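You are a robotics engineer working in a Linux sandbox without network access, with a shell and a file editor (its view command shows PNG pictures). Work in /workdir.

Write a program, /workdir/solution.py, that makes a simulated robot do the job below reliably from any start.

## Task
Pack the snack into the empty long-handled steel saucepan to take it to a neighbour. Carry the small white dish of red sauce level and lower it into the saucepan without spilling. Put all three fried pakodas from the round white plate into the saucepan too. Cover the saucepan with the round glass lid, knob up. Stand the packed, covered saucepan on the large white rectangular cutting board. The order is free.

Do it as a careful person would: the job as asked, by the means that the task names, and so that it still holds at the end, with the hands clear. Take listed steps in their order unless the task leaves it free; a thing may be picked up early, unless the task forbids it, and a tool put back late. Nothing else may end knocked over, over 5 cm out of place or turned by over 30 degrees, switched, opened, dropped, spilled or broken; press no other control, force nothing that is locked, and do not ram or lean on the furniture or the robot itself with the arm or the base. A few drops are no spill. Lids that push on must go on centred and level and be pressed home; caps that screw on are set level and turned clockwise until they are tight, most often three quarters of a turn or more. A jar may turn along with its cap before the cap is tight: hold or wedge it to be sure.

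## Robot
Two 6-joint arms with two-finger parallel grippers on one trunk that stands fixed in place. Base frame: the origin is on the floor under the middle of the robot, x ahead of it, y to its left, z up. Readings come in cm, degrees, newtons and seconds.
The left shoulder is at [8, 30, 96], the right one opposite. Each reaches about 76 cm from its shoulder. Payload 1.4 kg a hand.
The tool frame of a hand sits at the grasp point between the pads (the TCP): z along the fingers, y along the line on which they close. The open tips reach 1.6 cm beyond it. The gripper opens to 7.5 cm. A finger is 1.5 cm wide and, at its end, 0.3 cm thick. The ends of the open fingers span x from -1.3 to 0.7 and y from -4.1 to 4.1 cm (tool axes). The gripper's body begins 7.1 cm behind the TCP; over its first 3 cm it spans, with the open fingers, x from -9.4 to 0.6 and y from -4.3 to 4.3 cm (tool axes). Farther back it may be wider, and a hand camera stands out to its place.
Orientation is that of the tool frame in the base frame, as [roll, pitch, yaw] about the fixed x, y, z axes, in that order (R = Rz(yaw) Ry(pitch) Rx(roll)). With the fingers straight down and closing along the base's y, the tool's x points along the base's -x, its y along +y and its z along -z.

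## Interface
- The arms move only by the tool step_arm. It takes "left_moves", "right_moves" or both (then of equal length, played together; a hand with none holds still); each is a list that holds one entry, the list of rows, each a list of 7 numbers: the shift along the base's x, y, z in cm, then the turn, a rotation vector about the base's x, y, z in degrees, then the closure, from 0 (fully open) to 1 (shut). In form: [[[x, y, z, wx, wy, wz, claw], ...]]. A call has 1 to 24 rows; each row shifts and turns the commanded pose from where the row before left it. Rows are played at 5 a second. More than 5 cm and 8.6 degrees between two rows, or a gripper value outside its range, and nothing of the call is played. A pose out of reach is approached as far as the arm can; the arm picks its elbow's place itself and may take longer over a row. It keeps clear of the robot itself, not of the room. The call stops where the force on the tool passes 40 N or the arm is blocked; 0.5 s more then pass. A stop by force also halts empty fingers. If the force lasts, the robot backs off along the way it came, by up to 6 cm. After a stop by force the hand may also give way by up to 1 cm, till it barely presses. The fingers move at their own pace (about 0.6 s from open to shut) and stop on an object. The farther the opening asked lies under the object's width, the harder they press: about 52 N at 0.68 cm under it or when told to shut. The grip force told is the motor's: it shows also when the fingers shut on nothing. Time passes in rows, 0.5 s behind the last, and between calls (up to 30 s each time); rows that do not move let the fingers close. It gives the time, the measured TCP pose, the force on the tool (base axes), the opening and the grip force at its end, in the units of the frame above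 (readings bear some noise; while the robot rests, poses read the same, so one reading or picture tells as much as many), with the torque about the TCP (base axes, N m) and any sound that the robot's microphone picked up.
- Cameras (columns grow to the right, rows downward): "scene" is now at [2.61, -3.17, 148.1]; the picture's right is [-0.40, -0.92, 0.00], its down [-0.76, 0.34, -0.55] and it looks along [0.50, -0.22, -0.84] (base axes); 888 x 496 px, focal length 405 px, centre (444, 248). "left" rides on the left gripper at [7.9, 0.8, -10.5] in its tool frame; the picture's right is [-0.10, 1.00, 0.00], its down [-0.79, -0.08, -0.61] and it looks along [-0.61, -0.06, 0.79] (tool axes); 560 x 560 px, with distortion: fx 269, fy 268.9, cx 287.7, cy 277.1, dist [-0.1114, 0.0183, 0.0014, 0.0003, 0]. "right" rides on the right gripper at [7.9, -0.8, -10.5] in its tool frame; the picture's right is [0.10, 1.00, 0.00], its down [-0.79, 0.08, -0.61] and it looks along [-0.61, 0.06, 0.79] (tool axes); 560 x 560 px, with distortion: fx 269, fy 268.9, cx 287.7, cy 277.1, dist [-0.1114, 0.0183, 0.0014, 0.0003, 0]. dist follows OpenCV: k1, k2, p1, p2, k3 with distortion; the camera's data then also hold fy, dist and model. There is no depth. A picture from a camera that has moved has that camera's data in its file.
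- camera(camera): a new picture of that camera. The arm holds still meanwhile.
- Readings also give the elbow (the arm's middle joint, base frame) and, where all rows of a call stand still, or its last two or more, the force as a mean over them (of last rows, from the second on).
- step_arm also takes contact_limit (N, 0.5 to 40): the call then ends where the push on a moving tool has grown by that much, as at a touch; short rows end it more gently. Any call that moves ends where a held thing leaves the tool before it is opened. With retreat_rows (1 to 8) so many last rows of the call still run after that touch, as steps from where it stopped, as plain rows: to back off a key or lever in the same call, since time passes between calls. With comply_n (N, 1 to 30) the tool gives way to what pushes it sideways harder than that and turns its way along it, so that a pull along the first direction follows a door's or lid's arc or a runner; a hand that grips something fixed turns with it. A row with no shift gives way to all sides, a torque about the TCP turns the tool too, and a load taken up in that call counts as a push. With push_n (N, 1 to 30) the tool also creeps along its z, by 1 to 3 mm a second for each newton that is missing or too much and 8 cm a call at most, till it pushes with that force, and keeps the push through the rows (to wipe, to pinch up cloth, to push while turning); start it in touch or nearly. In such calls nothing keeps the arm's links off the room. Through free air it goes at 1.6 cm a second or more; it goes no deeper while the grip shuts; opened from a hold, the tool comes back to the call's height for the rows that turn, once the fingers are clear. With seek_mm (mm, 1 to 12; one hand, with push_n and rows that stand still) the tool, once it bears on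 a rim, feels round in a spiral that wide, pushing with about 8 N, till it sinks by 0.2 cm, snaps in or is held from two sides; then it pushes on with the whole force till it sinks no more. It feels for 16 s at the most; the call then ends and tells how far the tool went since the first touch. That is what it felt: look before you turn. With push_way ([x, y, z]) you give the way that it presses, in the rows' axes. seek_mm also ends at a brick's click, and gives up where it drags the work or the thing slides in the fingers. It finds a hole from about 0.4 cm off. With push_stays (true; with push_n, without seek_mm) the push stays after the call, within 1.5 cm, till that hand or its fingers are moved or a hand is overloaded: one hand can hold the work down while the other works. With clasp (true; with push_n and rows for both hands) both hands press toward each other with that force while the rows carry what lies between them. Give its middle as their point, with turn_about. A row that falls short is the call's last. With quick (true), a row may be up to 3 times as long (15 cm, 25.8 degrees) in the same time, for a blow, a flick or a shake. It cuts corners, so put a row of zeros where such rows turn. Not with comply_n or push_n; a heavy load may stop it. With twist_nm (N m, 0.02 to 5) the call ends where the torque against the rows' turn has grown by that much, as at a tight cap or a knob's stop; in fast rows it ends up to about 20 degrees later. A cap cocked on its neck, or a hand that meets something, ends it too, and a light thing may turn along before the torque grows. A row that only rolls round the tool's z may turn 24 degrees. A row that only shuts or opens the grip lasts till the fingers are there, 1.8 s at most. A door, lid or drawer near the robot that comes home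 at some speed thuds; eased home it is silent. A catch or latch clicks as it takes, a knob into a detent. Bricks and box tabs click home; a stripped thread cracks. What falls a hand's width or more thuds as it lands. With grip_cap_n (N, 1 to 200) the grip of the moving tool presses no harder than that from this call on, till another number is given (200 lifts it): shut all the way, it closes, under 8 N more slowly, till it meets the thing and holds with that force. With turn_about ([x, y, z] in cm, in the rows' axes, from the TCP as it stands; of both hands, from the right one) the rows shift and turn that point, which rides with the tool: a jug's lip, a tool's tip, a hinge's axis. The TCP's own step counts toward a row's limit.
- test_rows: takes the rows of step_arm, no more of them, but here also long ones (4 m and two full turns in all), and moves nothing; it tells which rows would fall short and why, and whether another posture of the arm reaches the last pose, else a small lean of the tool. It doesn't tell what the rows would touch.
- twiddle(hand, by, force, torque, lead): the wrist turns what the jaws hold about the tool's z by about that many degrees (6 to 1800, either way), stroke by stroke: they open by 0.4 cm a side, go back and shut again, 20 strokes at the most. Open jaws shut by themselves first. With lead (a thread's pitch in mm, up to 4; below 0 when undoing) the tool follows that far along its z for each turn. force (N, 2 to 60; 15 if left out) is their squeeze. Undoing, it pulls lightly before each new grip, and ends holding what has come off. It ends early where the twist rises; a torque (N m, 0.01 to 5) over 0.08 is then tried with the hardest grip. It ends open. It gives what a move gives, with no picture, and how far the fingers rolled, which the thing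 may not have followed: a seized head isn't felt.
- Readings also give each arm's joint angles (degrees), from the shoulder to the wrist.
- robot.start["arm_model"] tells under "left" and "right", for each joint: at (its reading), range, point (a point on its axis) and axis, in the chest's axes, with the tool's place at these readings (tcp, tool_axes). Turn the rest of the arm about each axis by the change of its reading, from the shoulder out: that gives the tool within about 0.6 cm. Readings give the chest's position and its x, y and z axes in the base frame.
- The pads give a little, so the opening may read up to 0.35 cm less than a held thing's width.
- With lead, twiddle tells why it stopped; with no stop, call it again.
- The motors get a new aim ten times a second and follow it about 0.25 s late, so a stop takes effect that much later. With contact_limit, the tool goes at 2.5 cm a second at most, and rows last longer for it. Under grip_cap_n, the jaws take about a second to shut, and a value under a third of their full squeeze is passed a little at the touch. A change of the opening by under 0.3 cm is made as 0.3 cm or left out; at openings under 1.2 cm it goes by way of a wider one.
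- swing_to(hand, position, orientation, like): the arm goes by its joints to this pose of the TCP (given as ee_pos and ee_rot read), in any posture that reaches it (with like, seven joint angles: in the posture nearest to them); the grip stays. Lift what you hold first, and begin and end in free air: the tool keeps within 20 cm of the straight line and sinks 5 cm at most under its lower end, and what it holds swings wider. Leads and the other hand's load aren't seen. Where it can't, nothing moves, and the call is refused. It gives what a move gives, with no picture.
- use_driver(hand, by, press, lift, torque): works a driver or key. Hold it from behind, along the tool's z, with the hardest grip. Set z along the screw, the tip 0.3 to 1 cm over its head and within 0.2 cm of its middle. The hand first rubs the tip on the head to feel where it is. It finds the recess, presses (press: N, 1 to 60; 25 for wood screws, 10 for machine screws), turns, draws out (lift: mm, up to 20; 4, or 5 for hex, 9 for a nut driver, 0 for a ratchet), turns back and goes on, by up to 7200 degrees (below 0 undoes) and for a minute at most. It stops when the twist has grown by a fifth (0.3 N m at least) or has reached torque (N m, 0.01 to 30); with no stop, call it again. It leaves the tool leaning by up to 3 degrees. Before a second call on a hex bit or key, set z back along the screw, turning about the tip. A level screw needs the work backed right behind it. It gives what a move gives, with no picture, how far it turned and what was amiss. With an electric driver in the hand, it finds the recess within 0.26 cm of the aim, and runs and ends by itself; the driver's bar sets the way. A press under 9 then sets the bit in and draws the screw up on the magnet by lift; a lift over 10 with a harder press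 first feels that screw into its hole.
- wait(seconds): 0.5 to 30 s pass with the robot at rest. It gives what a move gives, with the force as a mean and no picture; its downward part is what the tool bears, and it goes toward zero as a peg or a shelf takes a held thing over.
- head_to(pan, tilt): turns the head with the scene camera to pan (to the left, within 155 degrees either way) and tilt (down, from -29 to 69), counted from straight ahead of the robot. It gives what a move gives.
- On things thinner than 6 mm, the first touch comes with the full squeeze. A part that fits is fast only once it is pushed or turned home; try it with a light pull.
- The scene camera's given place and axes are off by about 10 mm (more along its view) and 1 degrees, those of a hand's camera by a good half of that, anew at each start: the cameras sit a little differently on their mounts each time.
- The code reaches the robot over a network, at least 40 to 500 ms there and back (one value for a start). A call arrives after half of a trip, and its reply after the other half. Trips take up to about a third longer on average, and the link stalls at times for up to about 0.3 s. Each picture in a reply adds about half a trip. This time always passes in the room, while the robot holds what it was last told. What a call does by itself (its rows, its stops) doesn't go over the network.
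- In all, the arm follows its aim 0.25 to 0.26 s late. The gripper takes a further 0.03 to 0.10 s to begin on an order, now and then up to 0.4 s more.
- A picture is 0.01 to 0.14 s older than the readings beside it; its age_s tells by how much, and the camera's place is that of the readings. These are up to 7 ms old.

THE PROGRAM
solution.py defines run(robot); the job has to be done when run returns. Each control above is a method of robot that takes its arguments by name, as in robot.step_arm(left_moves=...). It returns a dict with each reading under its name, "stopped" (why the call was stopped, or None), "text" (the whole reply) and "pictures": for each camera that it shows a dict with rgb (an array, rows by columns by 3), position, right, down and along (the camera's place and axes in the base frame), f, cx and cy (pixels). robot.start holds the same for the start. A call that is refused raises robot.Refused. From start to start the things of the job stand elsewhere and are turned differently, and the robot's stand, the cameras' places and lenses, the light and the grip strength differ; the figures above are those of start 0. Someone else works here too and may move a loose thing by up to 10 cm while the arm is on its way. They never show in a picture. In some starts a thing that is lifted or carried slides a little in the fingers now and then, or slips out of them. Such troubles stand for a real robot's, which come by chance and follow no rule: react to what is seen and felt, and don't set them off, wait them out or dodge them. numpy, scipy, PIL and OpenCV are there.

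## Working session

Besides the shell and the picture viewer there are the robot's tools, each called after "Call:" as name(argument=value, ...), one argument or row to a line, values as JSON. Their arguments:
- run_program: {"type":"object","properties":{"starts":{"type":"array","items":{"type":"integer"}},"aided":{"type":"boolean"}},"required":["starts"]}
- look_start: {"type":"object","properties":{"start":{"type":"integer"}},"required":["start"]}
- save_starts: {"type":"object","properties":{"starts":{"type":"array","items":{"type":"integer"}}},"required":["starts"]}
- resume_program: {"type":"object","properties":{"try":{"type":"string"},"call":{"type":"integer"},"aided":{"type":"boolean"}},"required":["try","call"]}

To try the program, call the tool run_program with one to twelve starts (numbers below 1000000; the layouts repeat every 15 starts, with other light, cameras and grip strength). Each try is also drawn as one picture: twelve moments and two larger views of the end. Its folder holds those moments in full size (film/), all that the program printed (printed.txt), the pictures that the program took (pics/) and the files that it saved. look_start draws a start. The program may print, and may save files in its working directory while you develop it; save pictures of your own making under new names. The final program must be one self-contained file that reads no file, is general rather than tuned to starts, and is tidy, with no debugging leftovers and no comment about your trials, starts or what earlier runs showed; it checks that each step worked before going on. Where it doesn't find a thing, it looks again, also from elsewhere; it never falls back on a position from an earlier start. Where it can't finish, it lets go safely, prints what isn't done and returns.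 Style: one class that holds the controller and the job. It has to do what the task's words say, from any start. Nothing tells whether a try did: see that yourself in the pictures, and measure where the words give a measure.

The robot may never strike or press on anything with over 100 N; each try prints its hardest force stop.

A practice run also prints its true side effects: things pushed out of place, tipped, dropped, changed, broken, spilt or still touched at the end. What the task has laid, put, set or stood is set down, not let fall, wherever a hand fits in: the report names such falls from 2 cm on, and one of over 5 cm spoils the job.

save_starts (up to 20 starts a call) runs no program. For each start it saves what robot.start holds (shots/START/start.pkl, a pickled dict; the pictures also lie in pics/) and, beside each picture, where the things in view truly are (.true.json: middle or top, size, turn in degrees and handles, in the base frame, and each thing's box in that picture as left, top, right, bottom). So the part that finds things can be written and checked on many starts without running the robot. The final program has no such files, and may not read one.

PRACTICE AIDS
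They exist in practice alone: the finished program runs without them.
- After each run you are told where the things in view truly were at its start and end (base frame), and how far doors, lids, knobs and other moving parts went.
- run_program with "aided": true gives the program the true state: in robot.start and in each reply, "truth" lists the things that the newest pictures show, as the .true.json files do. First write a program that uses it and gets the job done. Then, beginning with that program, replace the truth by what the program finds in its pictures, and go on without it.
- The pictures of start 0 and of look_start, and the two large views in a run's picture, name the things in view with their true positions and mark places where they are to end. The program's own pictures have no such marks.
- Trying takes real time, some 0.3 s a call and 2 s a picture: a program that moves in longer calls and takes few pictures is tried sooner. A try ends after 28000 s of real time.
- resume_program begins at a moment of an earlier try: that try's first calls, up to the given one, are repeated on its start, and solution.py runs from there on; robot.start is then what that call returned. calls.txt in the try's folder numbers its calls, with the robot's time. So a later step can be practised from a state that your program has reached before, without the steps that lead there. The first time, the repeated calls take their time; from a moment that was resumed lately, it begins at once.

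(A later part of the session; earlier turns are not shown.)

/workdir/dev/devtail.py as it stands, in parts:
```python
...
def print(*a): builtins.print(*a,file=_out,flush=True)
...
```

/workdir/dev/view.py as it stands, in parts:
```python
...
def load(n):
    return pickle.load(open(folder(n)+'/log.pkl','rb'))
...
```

View /workdir/pics/v.png

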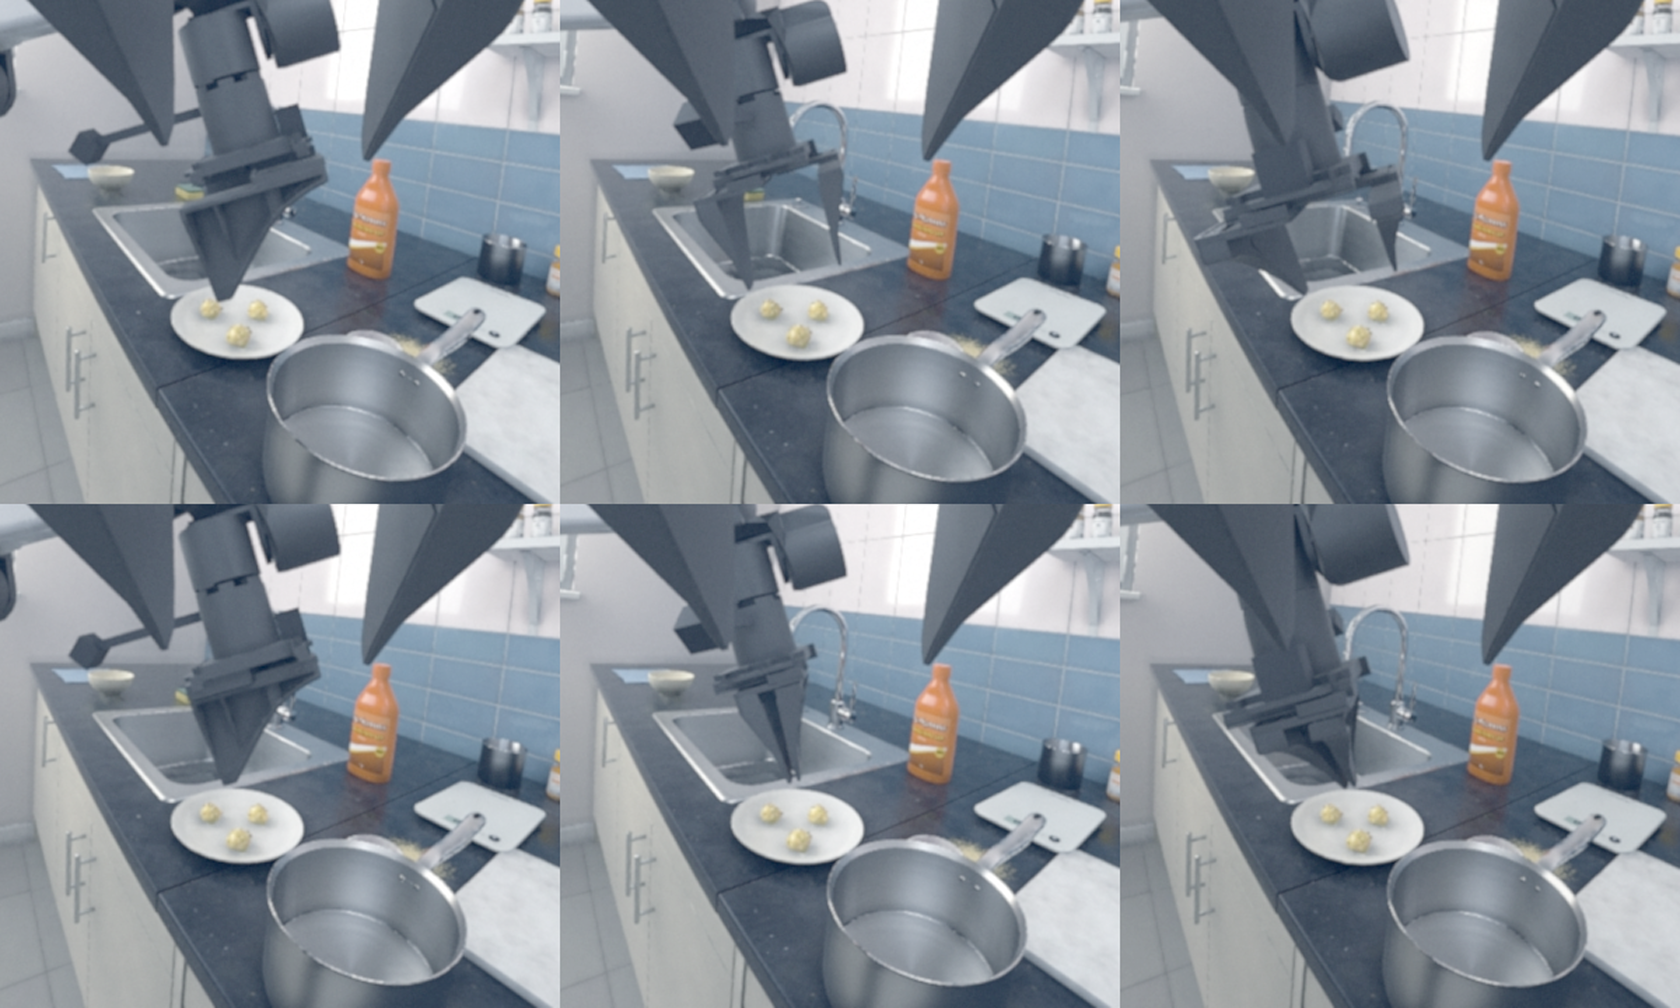

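```bash
cd /workdir; ls; ls dev; cat dev/p1_geom.py
```

```text
dev
pics
runs
shots
solution.py
start0
base.py
devtail.py
e1.py
e2.py
e3.py
errfit.py
fing.py
kin.py
known_views.pkl
mk.sh
p1_geom.py
p2_core.py
p3_move.py
t_dbg.py
t_prof.py
t_prof2.py
t_vis.py
true_poses.pkl
view.py
vis0.py
"""Pack the sauce dish and the pakodas into the saucepan, stand it on the board and cover it.

Lengths are in cm and angles in radians unless a name or a comment says otherwise.
"""
from types import SimpleNamespace

import cv2
import numpy as np
from scipy.ndimage import map_coordinates, maximum_filter
from scipy.optimize import least_squares
from scipy.spatial.transform import Rotation

HANDS = ("left", "right")
SIDE = {"left": 1, "right": -1}
JOINTS = [0, 1, 3, 4, 5, 6]
UP = np.array([0.0, 0.0, 1.0])
DEG = np.pi / 180

# Radius of each round thing's rim and the rim's height over its foot.
RIMS = {"pan": (8.92, 9.55), "dish": (4.27, 2.95), "plate": (9.96, 1.9), "lid": (9.0, 1.0)}
# The dish's outer wall: radius, and height from the rim.
DISH_WALL = np.array([[4.27, 0], [4.22, -0.35], [4.14, -0.7], [4.04, -1.0], [3.93, -1.25], [3.8, -1.5],
                      [3.5, -1.9], [3.15, -2.25], [2.8, -2.55], [2.2, -2.95]])
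COUNTER_HEIGHT = 87.0
BOARD_SIZE = np.array([38.0, 26.0])
BOARD_HEIGHT = 1.1

# Corners of the left hand's fingers in the tool frame with the jaws shut, and the way each
# moves as they open: the two tips, the two outer heels and the end of the rack.
FINGER_CORNERS = np.array([[0.65, 0.17, 1.6], [0.65, -0.17, 1.6], [0.41, 2.53, -6.6],
                           [0.73, -2.39, -6.08], [0.64, -3.39, -6.36]])
FINGER_SIDES = np.array([1, -1, 1, -1, 1])

# Layout of the estimated state: joint offsets, the head camera's error, the counter's height,
# the places of the things, and the part of a hand's pose error that is new in every picture.
STATE = {"left": np.arange(0, 6), "right": np.arange(6, 12), "scene": np.arange(12, 18),
         "counter": np.arange(18, 19), "pan": np.arange(19, 21), "dish": np.arange(21, 23),
         "plate": np.arange(23, 25), "lid": np.arange(25, 27), "play": np.arange(27, 33)}
PLAY = np.array([0.15, 0.15, 0.2, 0.5 * DEG, 0.5 * DEG, 0.3 * DEG])


# ---------------------------------------------------------------------------- geometry

def turn(vector):
    """Rotation matrix of a rotation vector."""
    return cv2.Rodrigues(np.asarray(vector, float))[0]


def turn_between(start, end):
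    """Rotation vector, in base axes, that takes one orientation to another."""
    return Rotation.from_matrix(end @ start.T).as_rotvec()


def nearest_rotation(matrix):
    u, _, vt = np.linalg.svd(np.asarray(matrix, float))
    return u @ vt


def heading(angle):
    return np.array([np.cos(angle), np.sin(angle), 0.0])


def bearing(vector):
    return np.arctan2(vector[1], vector[0])


def wrap(angle):
    return (angle + np.pi) % (2 * np.pi) - np.pi


def flat(vector):
    return np.hypot(vector[..., 0], vector[..., 1])


def at_height(point, z):
    return np.array([point[0], point[1], z])


def leaning(azimuth, tilt, roll=0.0):
    """Tool orientation: fingers down, rolled about the vertical, then leaned toward an azimuth."""
    return turn(UP * azimuth) @ turn([0, -tilt, 0]) @ turn(UP * roll) @ np.diag([-1.0, 1.0, -1.0])


def circle(radius, count=72):
    angles = np.linspace(0, 2 * np.pi, count, endpoint=False)
    return radius * np.stack([np.cos(angles), np.sin(angles), 0 * angles], axis=1)


def silhouette(name, eye):
    """A round thing's outline seen from a point, both relative to the middle of its rim."""
    if name != "dish":
        return circle(RIMS[name][0])
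    outward = circle(1.0)
    level = np.arctan2(DISH_WALL[:, 0] - (outward @ eye)[:, None], eye[2] - DISH_WALL[:, 1]).argmax(axis=1)
    return outward * DISH_WALL[level, :1] + UP * DISH_WALL[level, 1:]


def read_arm(model, chest):
    axes = np.array(model["axis"], float)[JOINTS]
    return SimpleNamespace(at=np.array(model["at"])[JOINTS] * DEG,
                           limits=np.array(model["range"])[JOINTS] * DEG,
                           points=np.array(model["point"])[JOINTS] + chest,
                           axes=axes / np.linalg.norm(axes, axis=1)[:, None],
                           tcp=np.array(model["tcp"]) + chest,
                           tool=nearest_rotation(np.array(model["tool_axes"]).T))


def forward(arm, joints):
    """Tool position, tool orientation and Jacobian at these joint angles."""
    rot, shift, axes, points = np.eye(3), np.zeros(3), [], []
    for axis, point, angle in zip(arm.axes, arm.points, joints - arm.at):
        axes.append(rot @ axis)
        points.append(rot @ point + shift)
        rot = rot @ turn(axis * angle)
        shift = points[-1] - rot @ point
    tcp = rot @ arm.tcp + shift
    return tcp, rot @ arm.tool, np.hstack([np.cross(axes, tcp - np.array(points)), axes]).T


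def inverse(arm, position, rot, joints):
    """Joint angles nearest to a tool pose, and by how much they miss it."""
    scale = np.array([1, 1, 1, 20, 20, 20.0])
    for _ in range(40):
        tcp, tool, jacobian = forward(arm, joints)
        miss = scale * np.r_[position - tcp, turn_between(tool, rot)]
        if np.linalg.norm(miss) < 0.01:
            break
        jacobian = jacobian * scale[:, None]
        step = np.linalg.solve(jacobian.T @ jacobian + np.eye(6), jacobian.T @ miss)
        moved = np.clip(joints + step * min(1, 0.5 / np.abs(step).max()), *arm.limits.T)
        if np.abs(moved - joints).max() < 1e-4:
            break
        joints = moved
    return joints, np.linalg.norm(miss)


# ---------------------------------------------------------------------------- pictures

def read_picture(picture):
    grey = cv2.GaussianBlur(picture["rgb"].astype(np.float32).mean(axis=2), (0, 0), 0.8)
    return SimpleNamespace(rgb=picture["rgb"], grey=grey, hidden=np.zeros(grey.shape, bool),
                           position=np.array(picture["position"], float),
                           axes=nearest_rotation([picture[k] for k in ("right", "down", "along")]),
                           focal=np.array([picture["f"], picture.get("fy", picture["f"])], float),
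                           centre=np.array([picture["cx"], picture["cy"]], float),
                           lens=np.array(picture.get("dist", np.zeros(5)), float))


def to_pixels(view, points):
    """Pixels of points given in the camera's own axes."""
    depth = np.maximum(points[..., 2], 1e-2)
    x, y = points[..., 0] / depth, points[..., 1] / depth
    k1, k2, p1, p2, k3 = view.lens
    r2 = np.minimum(x * x + y * y, 4.0)
    gain = 1 + r2 * (k1 + r2 * (k2 + r2 * k3))
    return view.centre + view.focal * np.stack([x * gain + 2 * p1 * x * y + p2 * (r2 + 2 * x * x),
                                                y * gain + 2 * p2 * x * y + p1 * (r2 + 2 * y * y)], -1)


def project(view, points):
    return to_pixels(view, (points - view.position) @ view.axes.T)


def visible(view, pixels):
    size = np.array(view.grey.shape[::-1])
    index = np.clip(pixels, 0, size - 1).round().astype(int)
    inside = ((pixels > 2) & (pixels < size - 3)).all(axis=-1)
    return inside & ~view.hidden[index[..., 1], index[..., 0]]


def sample(image, pixels):
    return map_coordinates(image, [pixels[..., 1], pixels[..., 0]], order=1, mode="nearest")


def plan_view(view, middle, half, cell):
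    """The picture as seen from straight above, on the level plane through a point."""
    steps = np.arange(-half, half + cell / 2, cell)
    points = middle + np.stack(np.meshgrid(steps, steps, [0.0], indexing="ij"), -1)[:, :, 0]
    pixels = project(view, points)
    rgb = cv2.remap(view.rgb, np.clip(pixels, -9, 2000).astype(np.float32), None, cv2.INTER_LINEAR,
                    borderMode=cv2.BORDER_REPLICATE).astype(np.float32)
    return SimpleNamespace(points=points, rgb=rgb, grey=rgb.mean(axis=2), cell=cell,
                           seen=visible(view, pixels))


def outline_response(plan, outline):
    """How well a bright shape with this anticlockwise outline fits at each cell of a plan view."""
    smooth = cv2.GaussianBlur(plan.grey, (0, 0), 0.35 / plan.cell)
    slope = np.array(np.gradient(smooth, plan.cell))
    slope *= plan.seen / (np.hypot(*slope) + 25)
    tangent = np.roll(outline, -1, axis=0) - np.roll(outline, 1, axis=0)
    inward = np.stack([-tangent[:, 1], tangent[:, 0]]) / flat(tangent)
    cells = np.round(outline[:, :2] / plan.cell).astype(int)
    half = np.abs(cells).max()
    response = 0
    for part, weight in zip(slope, inward):
        kernel = np.zeros((2 * half + 1, 2 * half + 1), np.float32)
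        np.add.at(kernel, tuple((cells + half).T), weight / len(outline))
        response = response + cv2.filter2D(part, -1, kernel, borderType=cv2.BORDER_CONSTANT)
    return response


def peaks(plan, response, count):
    """The places of a response's highest local maxima."""
    top = (response == maximum_filter(response, int(2 / plan.cell))) & (response > 0.08)
    return plan.points[top][np.argsort(-response[top])[:count]]


def find_edges(view, pixels, span):
    """For each point of an outline: its outward normal, the offset of the nearby edge from bright
    to dark along it, whether that edge is clear, and whether the place is in view."""
    tangent = np.roll(pixels, -1, axis=0) - np.roll(pixels, 1, axis=0)
    normal = np.stack([-tangent[:, 1], tangent[:, 0]], 1) / (flat(tangent)[:, None] + 1e-9)
    offsets = np.arange(-span, span + 0.01, 0.5)
    line = pixels[:, None] + offsets[:, None] * normal[:, None]
    step = sample(view.grey, line - 0.75 * normal[:, None]) - sample(view.grey, line + 0.75 * normal[:, None])
    best = (step * (1 - 0.3 * (offsets / span) ** 2)).argmax(axis=1)
    inner = np.clip(best, 1, len(offsets) - 2)
    before, at, after = (step[np.arange(len(pixels)), inner + k] for k in (-1, 0, 1))
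    offset = offsets[inner] + 0.25 * np.clip((before - after) / (before - 2 * at + after - 1e-9), -2, 2)
    in_view = visible(view, line).all(axis=1)
    return normal, offset, in_view & (at > 5) & (best == inner), in_view


def fit_outline(view, outline, guess, mean, cov, free, spans=(12, 8, 5, 3, 3)):
    """Fit the free values of a state with a Gaussian prior, so that outline(state), a closed row
    of points in camera axes, lies on the picture's edges."""
    state = guess.copy()
    for span in spans:
        pixels = to_pixels(view, outline(state))
        normal, offset, clear, in_view = find_edges(view, pixels, span)
        slopes = np.zeros((len(pixels), len(state)))
        for k in free:
            nudged = state.copy()
            nudged[k] += 1e-4
            slopes[:, k] = ((to_pixels(view, outline(nudged)) - pixels) * normal).sum(axis=1) / 1e-4
        rest, prior = offset, np.linalg.inv(cov)
        for scale in (span / 2, span / 3, span / 4, span / 5):
            weight = clear / (1 + (rest / scale) ** 2) ** 2 / max(1.0, span / 3) ** 2
            information = prior + slopes.T @ (weight[:, None] * slopes)
            step = np.linalg.solve(information, slopes.T @ (weight * offset) + prior @ (mean - state))
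            rest = offset - slopes @ step
        state = state + step
    on_edge = clear & (np.abs(rest) < 1.2)
    return SimpleNamespace(state=state, cov=np.linalg.inv(information), support=on_edge.mean(),
                           match=on_edge.sum() / max(in_view.sum(), 1))


def redness(rgb):
    return (rgb[..., 0] - np.maximum(rgb[..., 1], rgb[..., 2])) / (rgb[..., 0] + 20.0)


def yellowness(rgb):
    return (np.minimum(rgb[..., 0], rgb[..., 1]) - rgb[..., 2]) / (rgb[..., 1] + 20.0)


def looks_like(view, name, rim):
    """Whether what lies inside a rim at this place looks like the thing of that name."""
    radius = RIMS[name][0]

    def inside(image, *shares):
        pixels = project(view, rim + np.vstack([circle(radius * share, 36) for share in shares]))
        pixels = pixels[visible(view, pixels)]
        return sample(image, pixels) if len(pixels) > 10 else np.array([np.nan])

    if name == "dish":
        return np.percentile(inside(redness(view.rgb.astype(np.float32)), 0.2, 0.4, 0.6), 60) > 0.3
    white = np.percentile(view.grey, 98)
    low, middle = np.percentile(inside(view.grey, 0.45, 0.6, 0.75, 0.82), [20, 50]) / white
    if name == "lid":
        return middle < 0.7 * np.median(inside(view.grey, 0.94)) / white
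    if name == "plate":
        return low > 0.62
    return low < 0.7 and middle > 0.3


def gripper_outline(view):
    """The dark gripper against a bright background: its mask and its contour."""
    large = cv2.resize(view.rgb.max(axis=2).astype(np.float32), None, fx=4, fy=4, interpolation=cv2.INTER_CUBIC)
    dark = cv2.morphologyEx((large < 100).astype(np.uint8), cv2.MORPH_OPEN, np.ones((7, 7)))
    labels = cv2.connectedComponents(dark)[1]
    body = (labels == labels[int(0.9 * len(labels)), labels.shape[1] // 2]).astype(np.uint8)
    contour = max(cv2.findContours(body, cv2.RETR_EXTERNAL, cv2.CHAIN_APPROX_NONE)[0], key=len)
    return body[2::4, 2::4], contour[:, 0] / 4 - 0.375


def fit_mount(view, side, gap, position, axes):
    """The hand camera's true place and axes in the tool frame, from the corners of the fingers."""
    corners = (FINGER_CORNERS + np.outer(FINGER_SIDES, [0, gap / 2, 0])) * [1, side, 1]
    ways = np.array([[0, -1], [0, -1], [1, 0], [-1, 0], [-0.7, -0.7]]) * [side, 1]
    contour = gripper_outline(view)[1]

    def expected(x):
        return to_pixels(view, (corners - position - x[:3] @ axes) @ (turn(x[3:]) @ axes).T)

    x = np.zeros(6)
    for windows in ([45, 45, 70, 70, 0], [12, 12, 20, 20, 14]):
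        found, weight = expected(x), np.zeros((5, 1))
        for k, window in enumerate(windows):
            near = contour[flat(contour - found[k]) < window]
            if len(near):
                reach = near @ ways[k]
                found[k], weight[k] = near[reach > reach.max() - 0.6].mean(axis=0), 2 if k < 2 else 1
        fit = least_squares(lambda x: np.r_[(weight * (expected(x) - found)).ravel(),
                                            x / [0.35, 0.35, 0.8, 0.007, 0.007, 0.007]], x, loss="soft_l1")
        x = fit.x
    good = weight.all() and np.sort(np.abs(fit.fun[:10]))[-3] < 1.5
    return SimpleNamespace(position=position + x[:3] @ axes, axes=turn(x[3:]) @ axes, good=good)


class Unfinished(Exception):
    """A step of the job could not be done."""
```

```bash
cd /workdir/dev; cat p2_core.py p3_move.py devtail.py mk.sh view.py; cat e3.py
```

```text
class SnackPacker:
    """The controller of both arms and the job that they do."""

    def __init__(self, robot):
        self.robot = robot
        self.reading = robot.start
        chest = np.array(robot.start["chest position"], float)
        self.arm = {hand: read_arm(robot.start["arm_model"][hand], chest) for hand in HANDS}
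        self.claw = dict.fromkeys(HANDS, 0.0)
        self.mount = {}
        self.base = dict.fromkeys(RIMS, 0.0)
        self.state = np.zeros(33)
        self.state[STATE["counter"]] = COUNTER_HEIGHT
        self.cov = np.eye(33)
        self.forget("scene", [0.8, 0.8, 1.5, DEG, DEG, DEG])
        self.forget("counter", 0.5)
        for name in RIMS:
            self.forget(name, 30.0)
        for hand in HANDS:
            arm = self.arm[hand]
            working = inverse(arm, arm.points[1] + [46, 0, 0], leaning(0, 25 * DEG), arm.at)[0]
            shift = forward(arm, working)[2][:3] / 0.5
            self.cov[np.ix_(STATE[hand], STATE[hand])] = np.linalg.inv(np.eye(6) / (3.5 * DEG) ** 2 + shift.T @ shift)

    # ------------------------------------------------------------------------ estimates

    def forget(self, name, spread):
        """Make a part of the state as uncertain as given, and independent of the rest."""
        index = STATE[name]
        self.cov[index, :] = self.cov[:, index] = 0
        self.cov[index, index] = np.square(spread)

    @property
    def counter(self):
        return self.state[STATE["counter"]][0]

    def rim(self, name, state=None):
        """The middle of a round thing's rim."""
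        state = self.state if state is None else state
        return np.r_[state[STATE[name]], state[STATE["counter"]] + self.base[name] + RIMS[name][1]]

    def joints(self, hand):
        return np.array(self.reading[hand + "_joint angles"])[JOINTS] * DEG

    def read_pose(self, hand):
        return (np.array(self.reading[hand + "_ee_pos"], float),
                Rotation.from_euler("xyz", self.reading[hand + "_ee_rot"], degrees=True).as_matrix())

    def exact_joints(self, hand):
        """The joint readings, refined by the finer reading of the tool's pose."""
        return inverse(self.arm[hand], *self.read_pose(hand), self.joints(hand))[0]

    def pose(self, hand):
        """The tool's true pose as far as it is known."""
        return forward(self.arm[hand], self.exact_joints(hand) + self.state[STATE[hand]])[:2]

    def in_reach(self, points):
        return np.min([flat(points - arm.points[1]) for arm in self.arm.values()], axis=0) < 72

    def gap(self, hand):
        return self.reading[hand + "_finger_gap"]

    # ------------------------------------------------------------------------ seeing

    def picture(self, camera):
        view = read_picture(self.robot.camera(camera=camera)["pictures"][camera])
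        view.camera, view.given = camera, (view.position, view.axes)
        if camera in self.mount:
            view.joints = self.exact_joints(camera)
            view.hidden = self.gripper_mask(camera)
        if camera in self.mount or camera == "scene":
            self.forget("play", PLAY)
            self.state[STATE["play"]] = 0
            view.position, view.axes = self.camera_pose(view, self.state)
        return view

    def camera_pose(self, view, state):
        error = state[STATE[view.camera]]
        if view.camera == "scene":
            position, axes = view.given
            return position + error[:3] @ axes, turn(error[3:]) @ axes
        tcp, tool, _ = forward(self.arm[view.camera], view.joints + error)
        play, mount = state[STATE["play"]], self.mount[view.camera]
        tool = turn(play[3:]) @ tool
        return tcp + play[:3] + tool @ mount.position, mount.axes @ tool.T

    def gripper_mask(self, hand):
        """The pixels that the hand's own gripper hides at its present opening."""
        masks = self.mount[hand].masks
        nearest = min(masks, key=lambda gap: abs(gap - self.gap(hand)))
        width = 5 + 2 * int(12 * abs(nearest - self.gap(hand)))
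        return cv2.dilate(masks[nearest], np.ones((5, width))) > 0

    def calibrate_mount(self, hand):
        """Fit the hand camera's mount to a picture of the open fingers; tell whether it fits well."""
        view = self.picture(hand)
        tcp, tool = self.read_pose(hand)
        position, axes = view.given
        mount = fit_mount(view, SIDE[hand], self.gap(hand), (position - tcp) @ tool, axes @ tool)
        mount.masks = {self.gap(hand): gripper_outline(view)[0]}
        self.mount[hand] = mount
        return mount.good

    def sight(self, view, name, near=None, within=13.0):
        """Find a round thing in a picture and update all estimates with it.

        Gives the middle of its rim as it lies relative to that camera, or None if it isn't seen.
        """
        radius = RIMS[name][0]
        middle = self.rim(name) if near is None else at_height(near, self.rim(name)[2])
        plan = plan_view(view, middle, within + radius + 2, 0.25)
        response = np.max([outline_response(plan, circle(radius * scale, 144))
                           for scale in (0.92, 0.96, 1.0, 1.04, 1.08)], axis=0)
        response[(flat(plan.points - middle) > within) | ~self.in_reach(plan.points)] = 0
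        places = [place for place in peaks(plan, response, 40) if looks_like(view, name, place)]
        index = STATE[name]
        free = np.r_[STATE[view.camera], STATE["counter"], index, STATE["play"][:6 * (view.camera in HANDS)]]

        def outline(state):
            position, axes = self.camera_pose(view, state)
            eye = position - self.rim(name, state)
            return (silhouette(name, eye) - eye) @ axes.T

        loose = self.cov.copy()
        loose[index, :] = loose[:, index] = 0
        loose[index, index] = 100.0
        fits = []
        for place in places[:4]:
            guess = self.state.copy()
            guess[index] = place[:2]
            spans = (6, 4, 3, 2) if view.camera == "scene" else (12, 8, 5, 3, 3)
            fits.append(fit_outline(view, outline, guess, guess, loose, free, spans))
        fits = [fit for fit in fits if fit.support > 0.33 and fit.match > 0.5]
        if not fits:
            return None
        fit = max(fits, key=lambda fit: fit.support)
        jump = fit.state[index] - self.state[index]
        spread = (fit.cov + self.cov)[np.ix_(index, index)]
        if flat(jump) < 3 and jump @ np.linalg.solve(spread, jump) < 6:
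            self.cov[index, index] += 0.1 ** 2
            fit = fit_outline(view, outline, fit.state, self.state, self.cov, free, (3, 3))
        self.state, self.cov = fit.state, fit.cov
        view.fit = fit
        view.position, view.axes = self.camera_pose(view, self.state)
        return self.as_felt(view, self.rim(name))

    def as_felt(self, view, point):
        """Where to send the tool for a point seen in a picture: the hand's play is taken out."""
        if view.camera == "scene":
            return point
        state = self.state.copy()
        state[STATE["play"]] = 0
        position, axes = self.camera_pose(view, state)
        return position + (view.axes @ (point - view.position)) @ axes

    # ------------------------------------------------------------------------ moving

    def play(self, rows, **options):
        """Play each hand's rows together; tell why they were stopped, if they were."""
        count = max(len(part) for part in rows.values())
        rows = {hand: [[*map(float, row), self.claw[hand]] for row in list(part) + [np.zeros(6)] * (count - len(part))]
                for hand, part in rows.items()}
        for first in range(0, count, 24):
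            moves = {hand + "_moves": [part[first:first + 24]] for hand, part in rows.items()}
            self.reading = self.robot.step_arm(**moves, **options)
            if self.reading["stopped"]:
                break
        return self.reading["stopped"]

    def solve(self, hand, position, rot):
        """The joint readings that put the tool truly at a pose, and by how much they miss it."""
        arm, offset = self.arm[hand], self.state[STATE[hand]]
        away = position - arm.points[0]
        seed = np.array([arm.axes[0, 2] * bearing(away), 0.4, 1.2, 0.8, np.pi / 2, 0.0])
        shifted = SimpleNamespace(**{**vars(arm), "at": arm.at - offset})
        return inverse(shifted, position, rot, seed)

    def reachable(self, hand, position, rot, margin=4 * DEG):
        """Whether the arm takes a pose with its joints off their stops and its elbow bent."""
        joints, miss = self.solve(hand, position, rot)
        low, high = self.arm[hand].limits.T
        return miss < 0.1 and joints[2] > 24 * DEG and ((joints > low + margin) & (joints < high - margin)).all()

    def rows_to(self, hand, position, rot, pace, straight):
        """Rows that ease the tool to a pose, along a line or evenly in all joints."""
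        arm, start = self.arm[hand], self.exact_joints(hand)
        end, miss = self.solve(hand, position, rot)
        if miss > 1.5:
            raise Unfinished(f"the {hand} hand can't reach {np.round(position).tolist()}")
        (here, now, _), (there, then, _) = forward(arm, start), forward(arm, end)
        twist = turn_between(now, then)

        def steps(shares):
            poses = [(here + share * (there - here), turn(share * twist) @ now) if straight
                     else forward(arm, start + share * (end - start))[:2] for share in shares]
            return np.array([[*(b[0] - a[0]), *turn_between(a[1], b[1]) / DEG] for a, b in zip(poses, poses[1:])])

        coarse = steps(np.linspace(0, 1, 9))
        count = 8 * max(np.linalg.norm(coarse[:, :3], axis=1).max() / pace,
                        np.linalg.norm(coarse[:, 3:], axis=1).max() / min(2.5 * pace, 7.5))
        speeds = np.ones(1) if count < 1 else np.r_[0.25, 0.6, np.ones(int(np.ceil(count))), 0.6, 0.25]
        return list(steps(np.r_[0, np.cumsum(speeds)] / speeds.sum()))

    def move(self, hand, position, rot=None, pace=2.5, straight=True, within=None, **options):
        """Move the tool to a pose; with a tolerance, correct what the soft joints leave over."""
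        rot = self.pose(hand)[1] if rot is None else rot
        for _ in range(4):
            stopped = self.play({hand: self.rows_to(hand, position, rot, pace, straight) + [np.zeros(6)]}, **options)
            tcp, tool = self.pose(hand)
            miss = max(np.linalg.norm(position - tcp), 0.25 * np.linalg.norm(turn_between(tool, rot)) / DEG)
            if stopped or within is None or miss < within:
                break
        return stopped

    def move_both(self, poses, straight=False):
        return self.play({hand: self.rows_to(hand, *pose, 4.0, straight) + [np.zeros(6)]
                          for hand, pose in poses.items()})

    def set_gap(self, hand, gap, force=None):
        """Open or close the jaws to a width, pressing no harder than a force."""
        self.claw[hand] = float(np.clip(1 - gap / 7.5, 0, 1))
        options = {} if force is None else {"grip_cap_n": force}
        self.play({hand: [np.zeros(6)] * 3}, **options)
        return self.gap(hand)

    def park_pose(self, hand):
        side = SIDE[hand]
        return np.array([20.0, side * 54.0, self.counter + 21]), leaning(side * 60 * DEG, 25 * DEG)

    # ------------------------------------------------------------------------ getting ready

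    def prepare(self):
        """Raise the hands, fit each hand camera's mount against the bright wall, and clear the view."""
        lifted = {hand: (at_height(self.pose(hand)[0], self.counter + 15), self.pose(hand)[1]) for hand in HANDS}
        self.move_both(lifted, straight=True)
        waiting = HANDS
        for azimuth, tilt in ((0, 105), (0, 120), (25, 110), (-15, 95)):
            self.move_both({hand: (np.array([40.0, SIDE[hand] * 32.0, self.counter + 32]),
                                   leaning(SIDE[hand] * azimuth * DEG, tilt * DEG)) for hand in waiting})
            waiting = [hand for hand in waiting if not self.calibrate_mount(hand)]
            if not waiting:
                break
        for gap in (4.5, 2.5, 0.4):
            self.claw = dict.fromkeys(HANDS, 1 - gap / 7.5)
            self.play({hand: [np.zeros(6)] * 3 for hand in HANDS})
            for hand in HANDS:
                self.mount[hand].masks[self.gap(hand)] = gripper_outline(self.picture(hand))[0]
        self.claw = dict.fromkeys(HANDS, 0.0)
        self.move_both({hand: self.park_pose(hand) for hand in HANDS})
        self.reading = self.robot.head_to(pan=-8, tilt=52)


import pickle,builtins,traceback
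np.set_printoptions(precision=2,suppress=True,linewidth=200)
_out=open('out.txt','w')
def print(*a): builtins.print(*a,file=_out,flush=True)
class Spy:
    def __init__(s,robot):
        s.robot=robot;s.start=robot.start;s.Refused=robot.Refused;s.log=[];s.last=robot.start;s.tag='';s.truth={};s.calls=0;s.owner=None;s.note(robot.start)
    def note(s,r):
        fresh={}
        for t in r.get('truth') or []: fresh.setdefault(t['name'],[]).append(t)
        s.truth.update(fresh);s.fresh=fresh
    def __getattr__(s,name):
        def call(**kw):
            r=getattr(s.robot,name)(**kw);s.calls+=1;s.note(r)
            if name=='camera':
                c=kw['camera'];o=s.owner
                s.log.append(dict(tag=s.tag,call=s.calls,cam=c,pic=r['pictures'][c],read={k:v for k,v in s.last.items() if k not in('pictures','truth')},truth=r.get('truth'),state=o.state.copy(),cov=o.cov.copy(),base=dict(o.base)))
            elif 'time_s' in r:
                s.last=r
                for l in r['text'].split('\n'):
                    if 'reach' in l or 'sound' in l or 'hear' in l: print('   !',s.calls,l)
                if r['stopped']: print('   STOP',s.calls,r['stopped'])
            return r
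        return call
class Dev(SnackPacker):
    def __init__(s,robot):
        s.spy=Spy(robot);s.spy.owner=s;SnackPacker.__init__(s,s.spy)
    def tag(s,t): s.spy.tag=t
    def say(s,h,t=''):
        r=s.reading;print(f'[{s.spy.calls} {r["time_s"]}s]',t,h,s.pose(h)[0],'gap',r[h+'_finger_gap'],'grip',r[h+'_grasp_force'],'F',r.get(h+'_mean force',r[h+'_contact_force']),'M',r[h+'_moment'])
    def tell(s,*names):
        for n in names:
            for t in s.spy.truth.get(n,[]):
                c=np.array(t['centre'])
                if n=='saucepan': c=c-8.3*heading(t['yaw']*DEG)
                print('      truth',n,c,'yaw',t['yaw'],'tilt',t['tilt'],t['foot_top_z'],'' if n in s.spy.fresh else '(old)')
    def snap(s,cam,t=''):
        s.tag(t);return s.picture(cam)
    def save(s):
        pickle.dump(dict(start=s.spy.start,log=s.spy.log,mount=s.mount,end={k:v for k,v in vars(s).items() if k not in('robot','spy')}),open('log.pkl','wb'))
def run(robot):
    b=Dev(robot)
    try: main(b)
    except Exception: print(traceback.format_exc());builtins.print('EXC')
    finally: b.save()
def survey(b):
    b.tag('wall');b.prepare();v=b.snap('scene','survey')
    for n in ('plate','lid','pan','dish'): print(n,b.sight(v,n,[52,-10],60))
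def azim(b,h,p): return bearing(p-b.arm[h].points[0])
#!/bin/bash
cd /workdir/dev; cat p1_geom.py p2_core.py p3_move.py devtail.py "$@" > ../solution.py
import pickle,sys,glob,numpy as np,cv2
from PIL import Image
def folder(n):
    n=str(n).split(':')
    return glob.glob(f'/workdir/runs/{int(n[0]):03d}_'+('start'+n[1] if len(n)>1 else '*'))[0]
def load(n):
    return pickle.load(open(folder(n)+'/log.pkl','rb'))
def sheet(ims,cols,path,scale=1):
    h=max(i.shape[0] for i in ims);w=max(i.shape[1] for i in ims)
    rows=(len(ims)+cols-1)//cols
    W=np.zeros((rows*h,cols*w,3),np.uint8)
    for k,i in enumerate(ims): W[(k//cols)*h:(k//cols)*h+i.shape[0],(k%cols)*w:(k%cols)*w+i.shape[1]]=i
    if scale!=1: W=cv2.resize(W,None,fx=scale,fy=scale,interpolation=cv2.INTER_AREA if scale<1 else cv2.INTER_CUBIC)
    Image.fromarray(W).save(path)
def label(im,t):
    im=im.copy(); cv2.putText(im,t,(4,16),0,0.55,(0,0,0),3);cv2.putText(im,t,(4,16),0,0.55,(0,255,0),1); return im
def up(e):
    im=e['pic']['rgb']
    return im if e['cam']=='scene' else np.ascontiguousarray(im[::-1,::-1])
if __name__=='__main__':
    L=load(sys.argv[1])['log']
    if len(sys.argv)==2:
        print([(i,e['cam'][0],e['tag']) for i,e in enumerate(L)])
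    else:
        idx=eval(sys.argv[2]); cols=int(sys.argv[3]) if len(sys.argv)>3 else 3
        sheet([label(up(L[i]),f"{i} {L[i]['cam']} {L[i]['tag']}") for i in idx],cols,'/workdir/pics/v.png',float(sys.argv[4]) if len(sys.argv)>4 else 1)
def main(b):
    L,R='left','right';survey(b)
    b.move(R,np.array([27,-12,121.]),leaning(50*DEG,52*DEG),straight=False,pace=4)
    for az,tilt,roll in ((-40,20,0),(-40,20,90),(-40,20,-90)):
        b.move(L,np.array([36,3,108.]),leaning(az*DEG,tilt*DEG,roll*DEG),straight=False,pace=4,within=.2)
        b.set_gap(L,7.5);b.snap(R,'grip');b.set_gap(L,0.4);b.snap(R,'grip')
    b.set_gap(L,7.5)
```

View /workdir/start0/pics/000_scene.png

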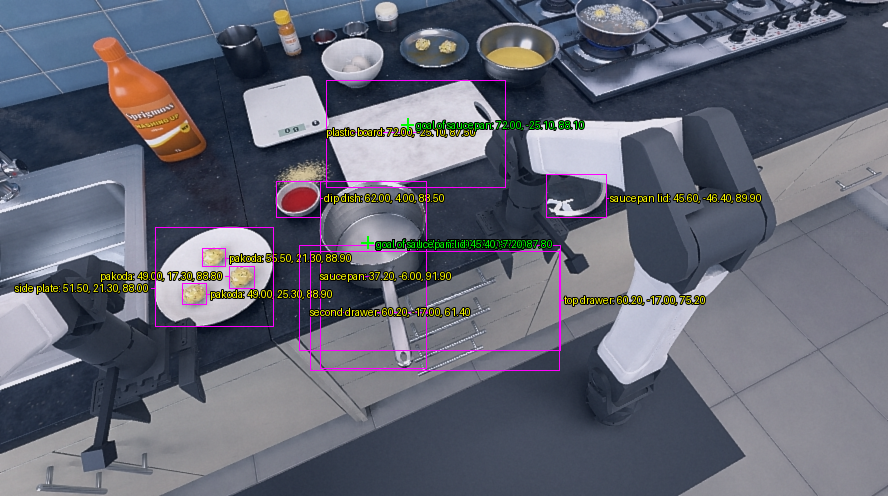

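```bash
cd /workdir; ls runs; ls runs/006*; cat runs/006*/out.txt; ls shots/0 shots/0/pics 2>/dev/null; cat shots/0/*scene*.true.json 2>/dev/null | head -c 3500 || true
```

```text
002_start0
003_start9
004_start0
004_start14
004_start2
004_start5
004_start7
004_start8
005_start0
005_start2
005_start7
005_start8
006_start5
calls.txt
film
film.png
log.pkl
out.txt
pics
printed.txt
solution.py
plate [49.74 19.58 89.07]
lid [ 41.8  -37.7   88.21]
pan [45.1  -6.37 96.76]
dish [60.24  2.44 90.16]
shots/0:
pics
start.pkl

shots/0/pics:
000_left.json
000_left.png
000_left.true.json
000_right.json
000_right.png
000_right.true.json
000_scene.json
000_scene.png
000_scene.true.json
```

```bash
cd /workdir; python3 -c "
import json
for t in json.load(open('shots/0/pics/000_scene.true.json')): print(t)
" 2>&1 | head -c 5000; cd dev; python3 view.py 6; python3 view.py 6 "[9,10,11,12,13,14]" 3 1
```

```text
time_s
things
[(0, 'l', 'wall'), (1, 'r', 'wall'), (2, 'l', 'wall'), (3, 'r', 'wall'), (4, 'l', 'wall'), (5, 'r', 'wall'), (6, 'l', 'wall'), (7, 'r', 'wall'), (8, 's', 'survey'), (9, 'r', 'grip'), (10, 'r', 'grip'), (11, 'r', 'grip'), (12, 'r', 'grip'), (13, 'r', 'grip'), (14, 'r', 'grip')]
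```

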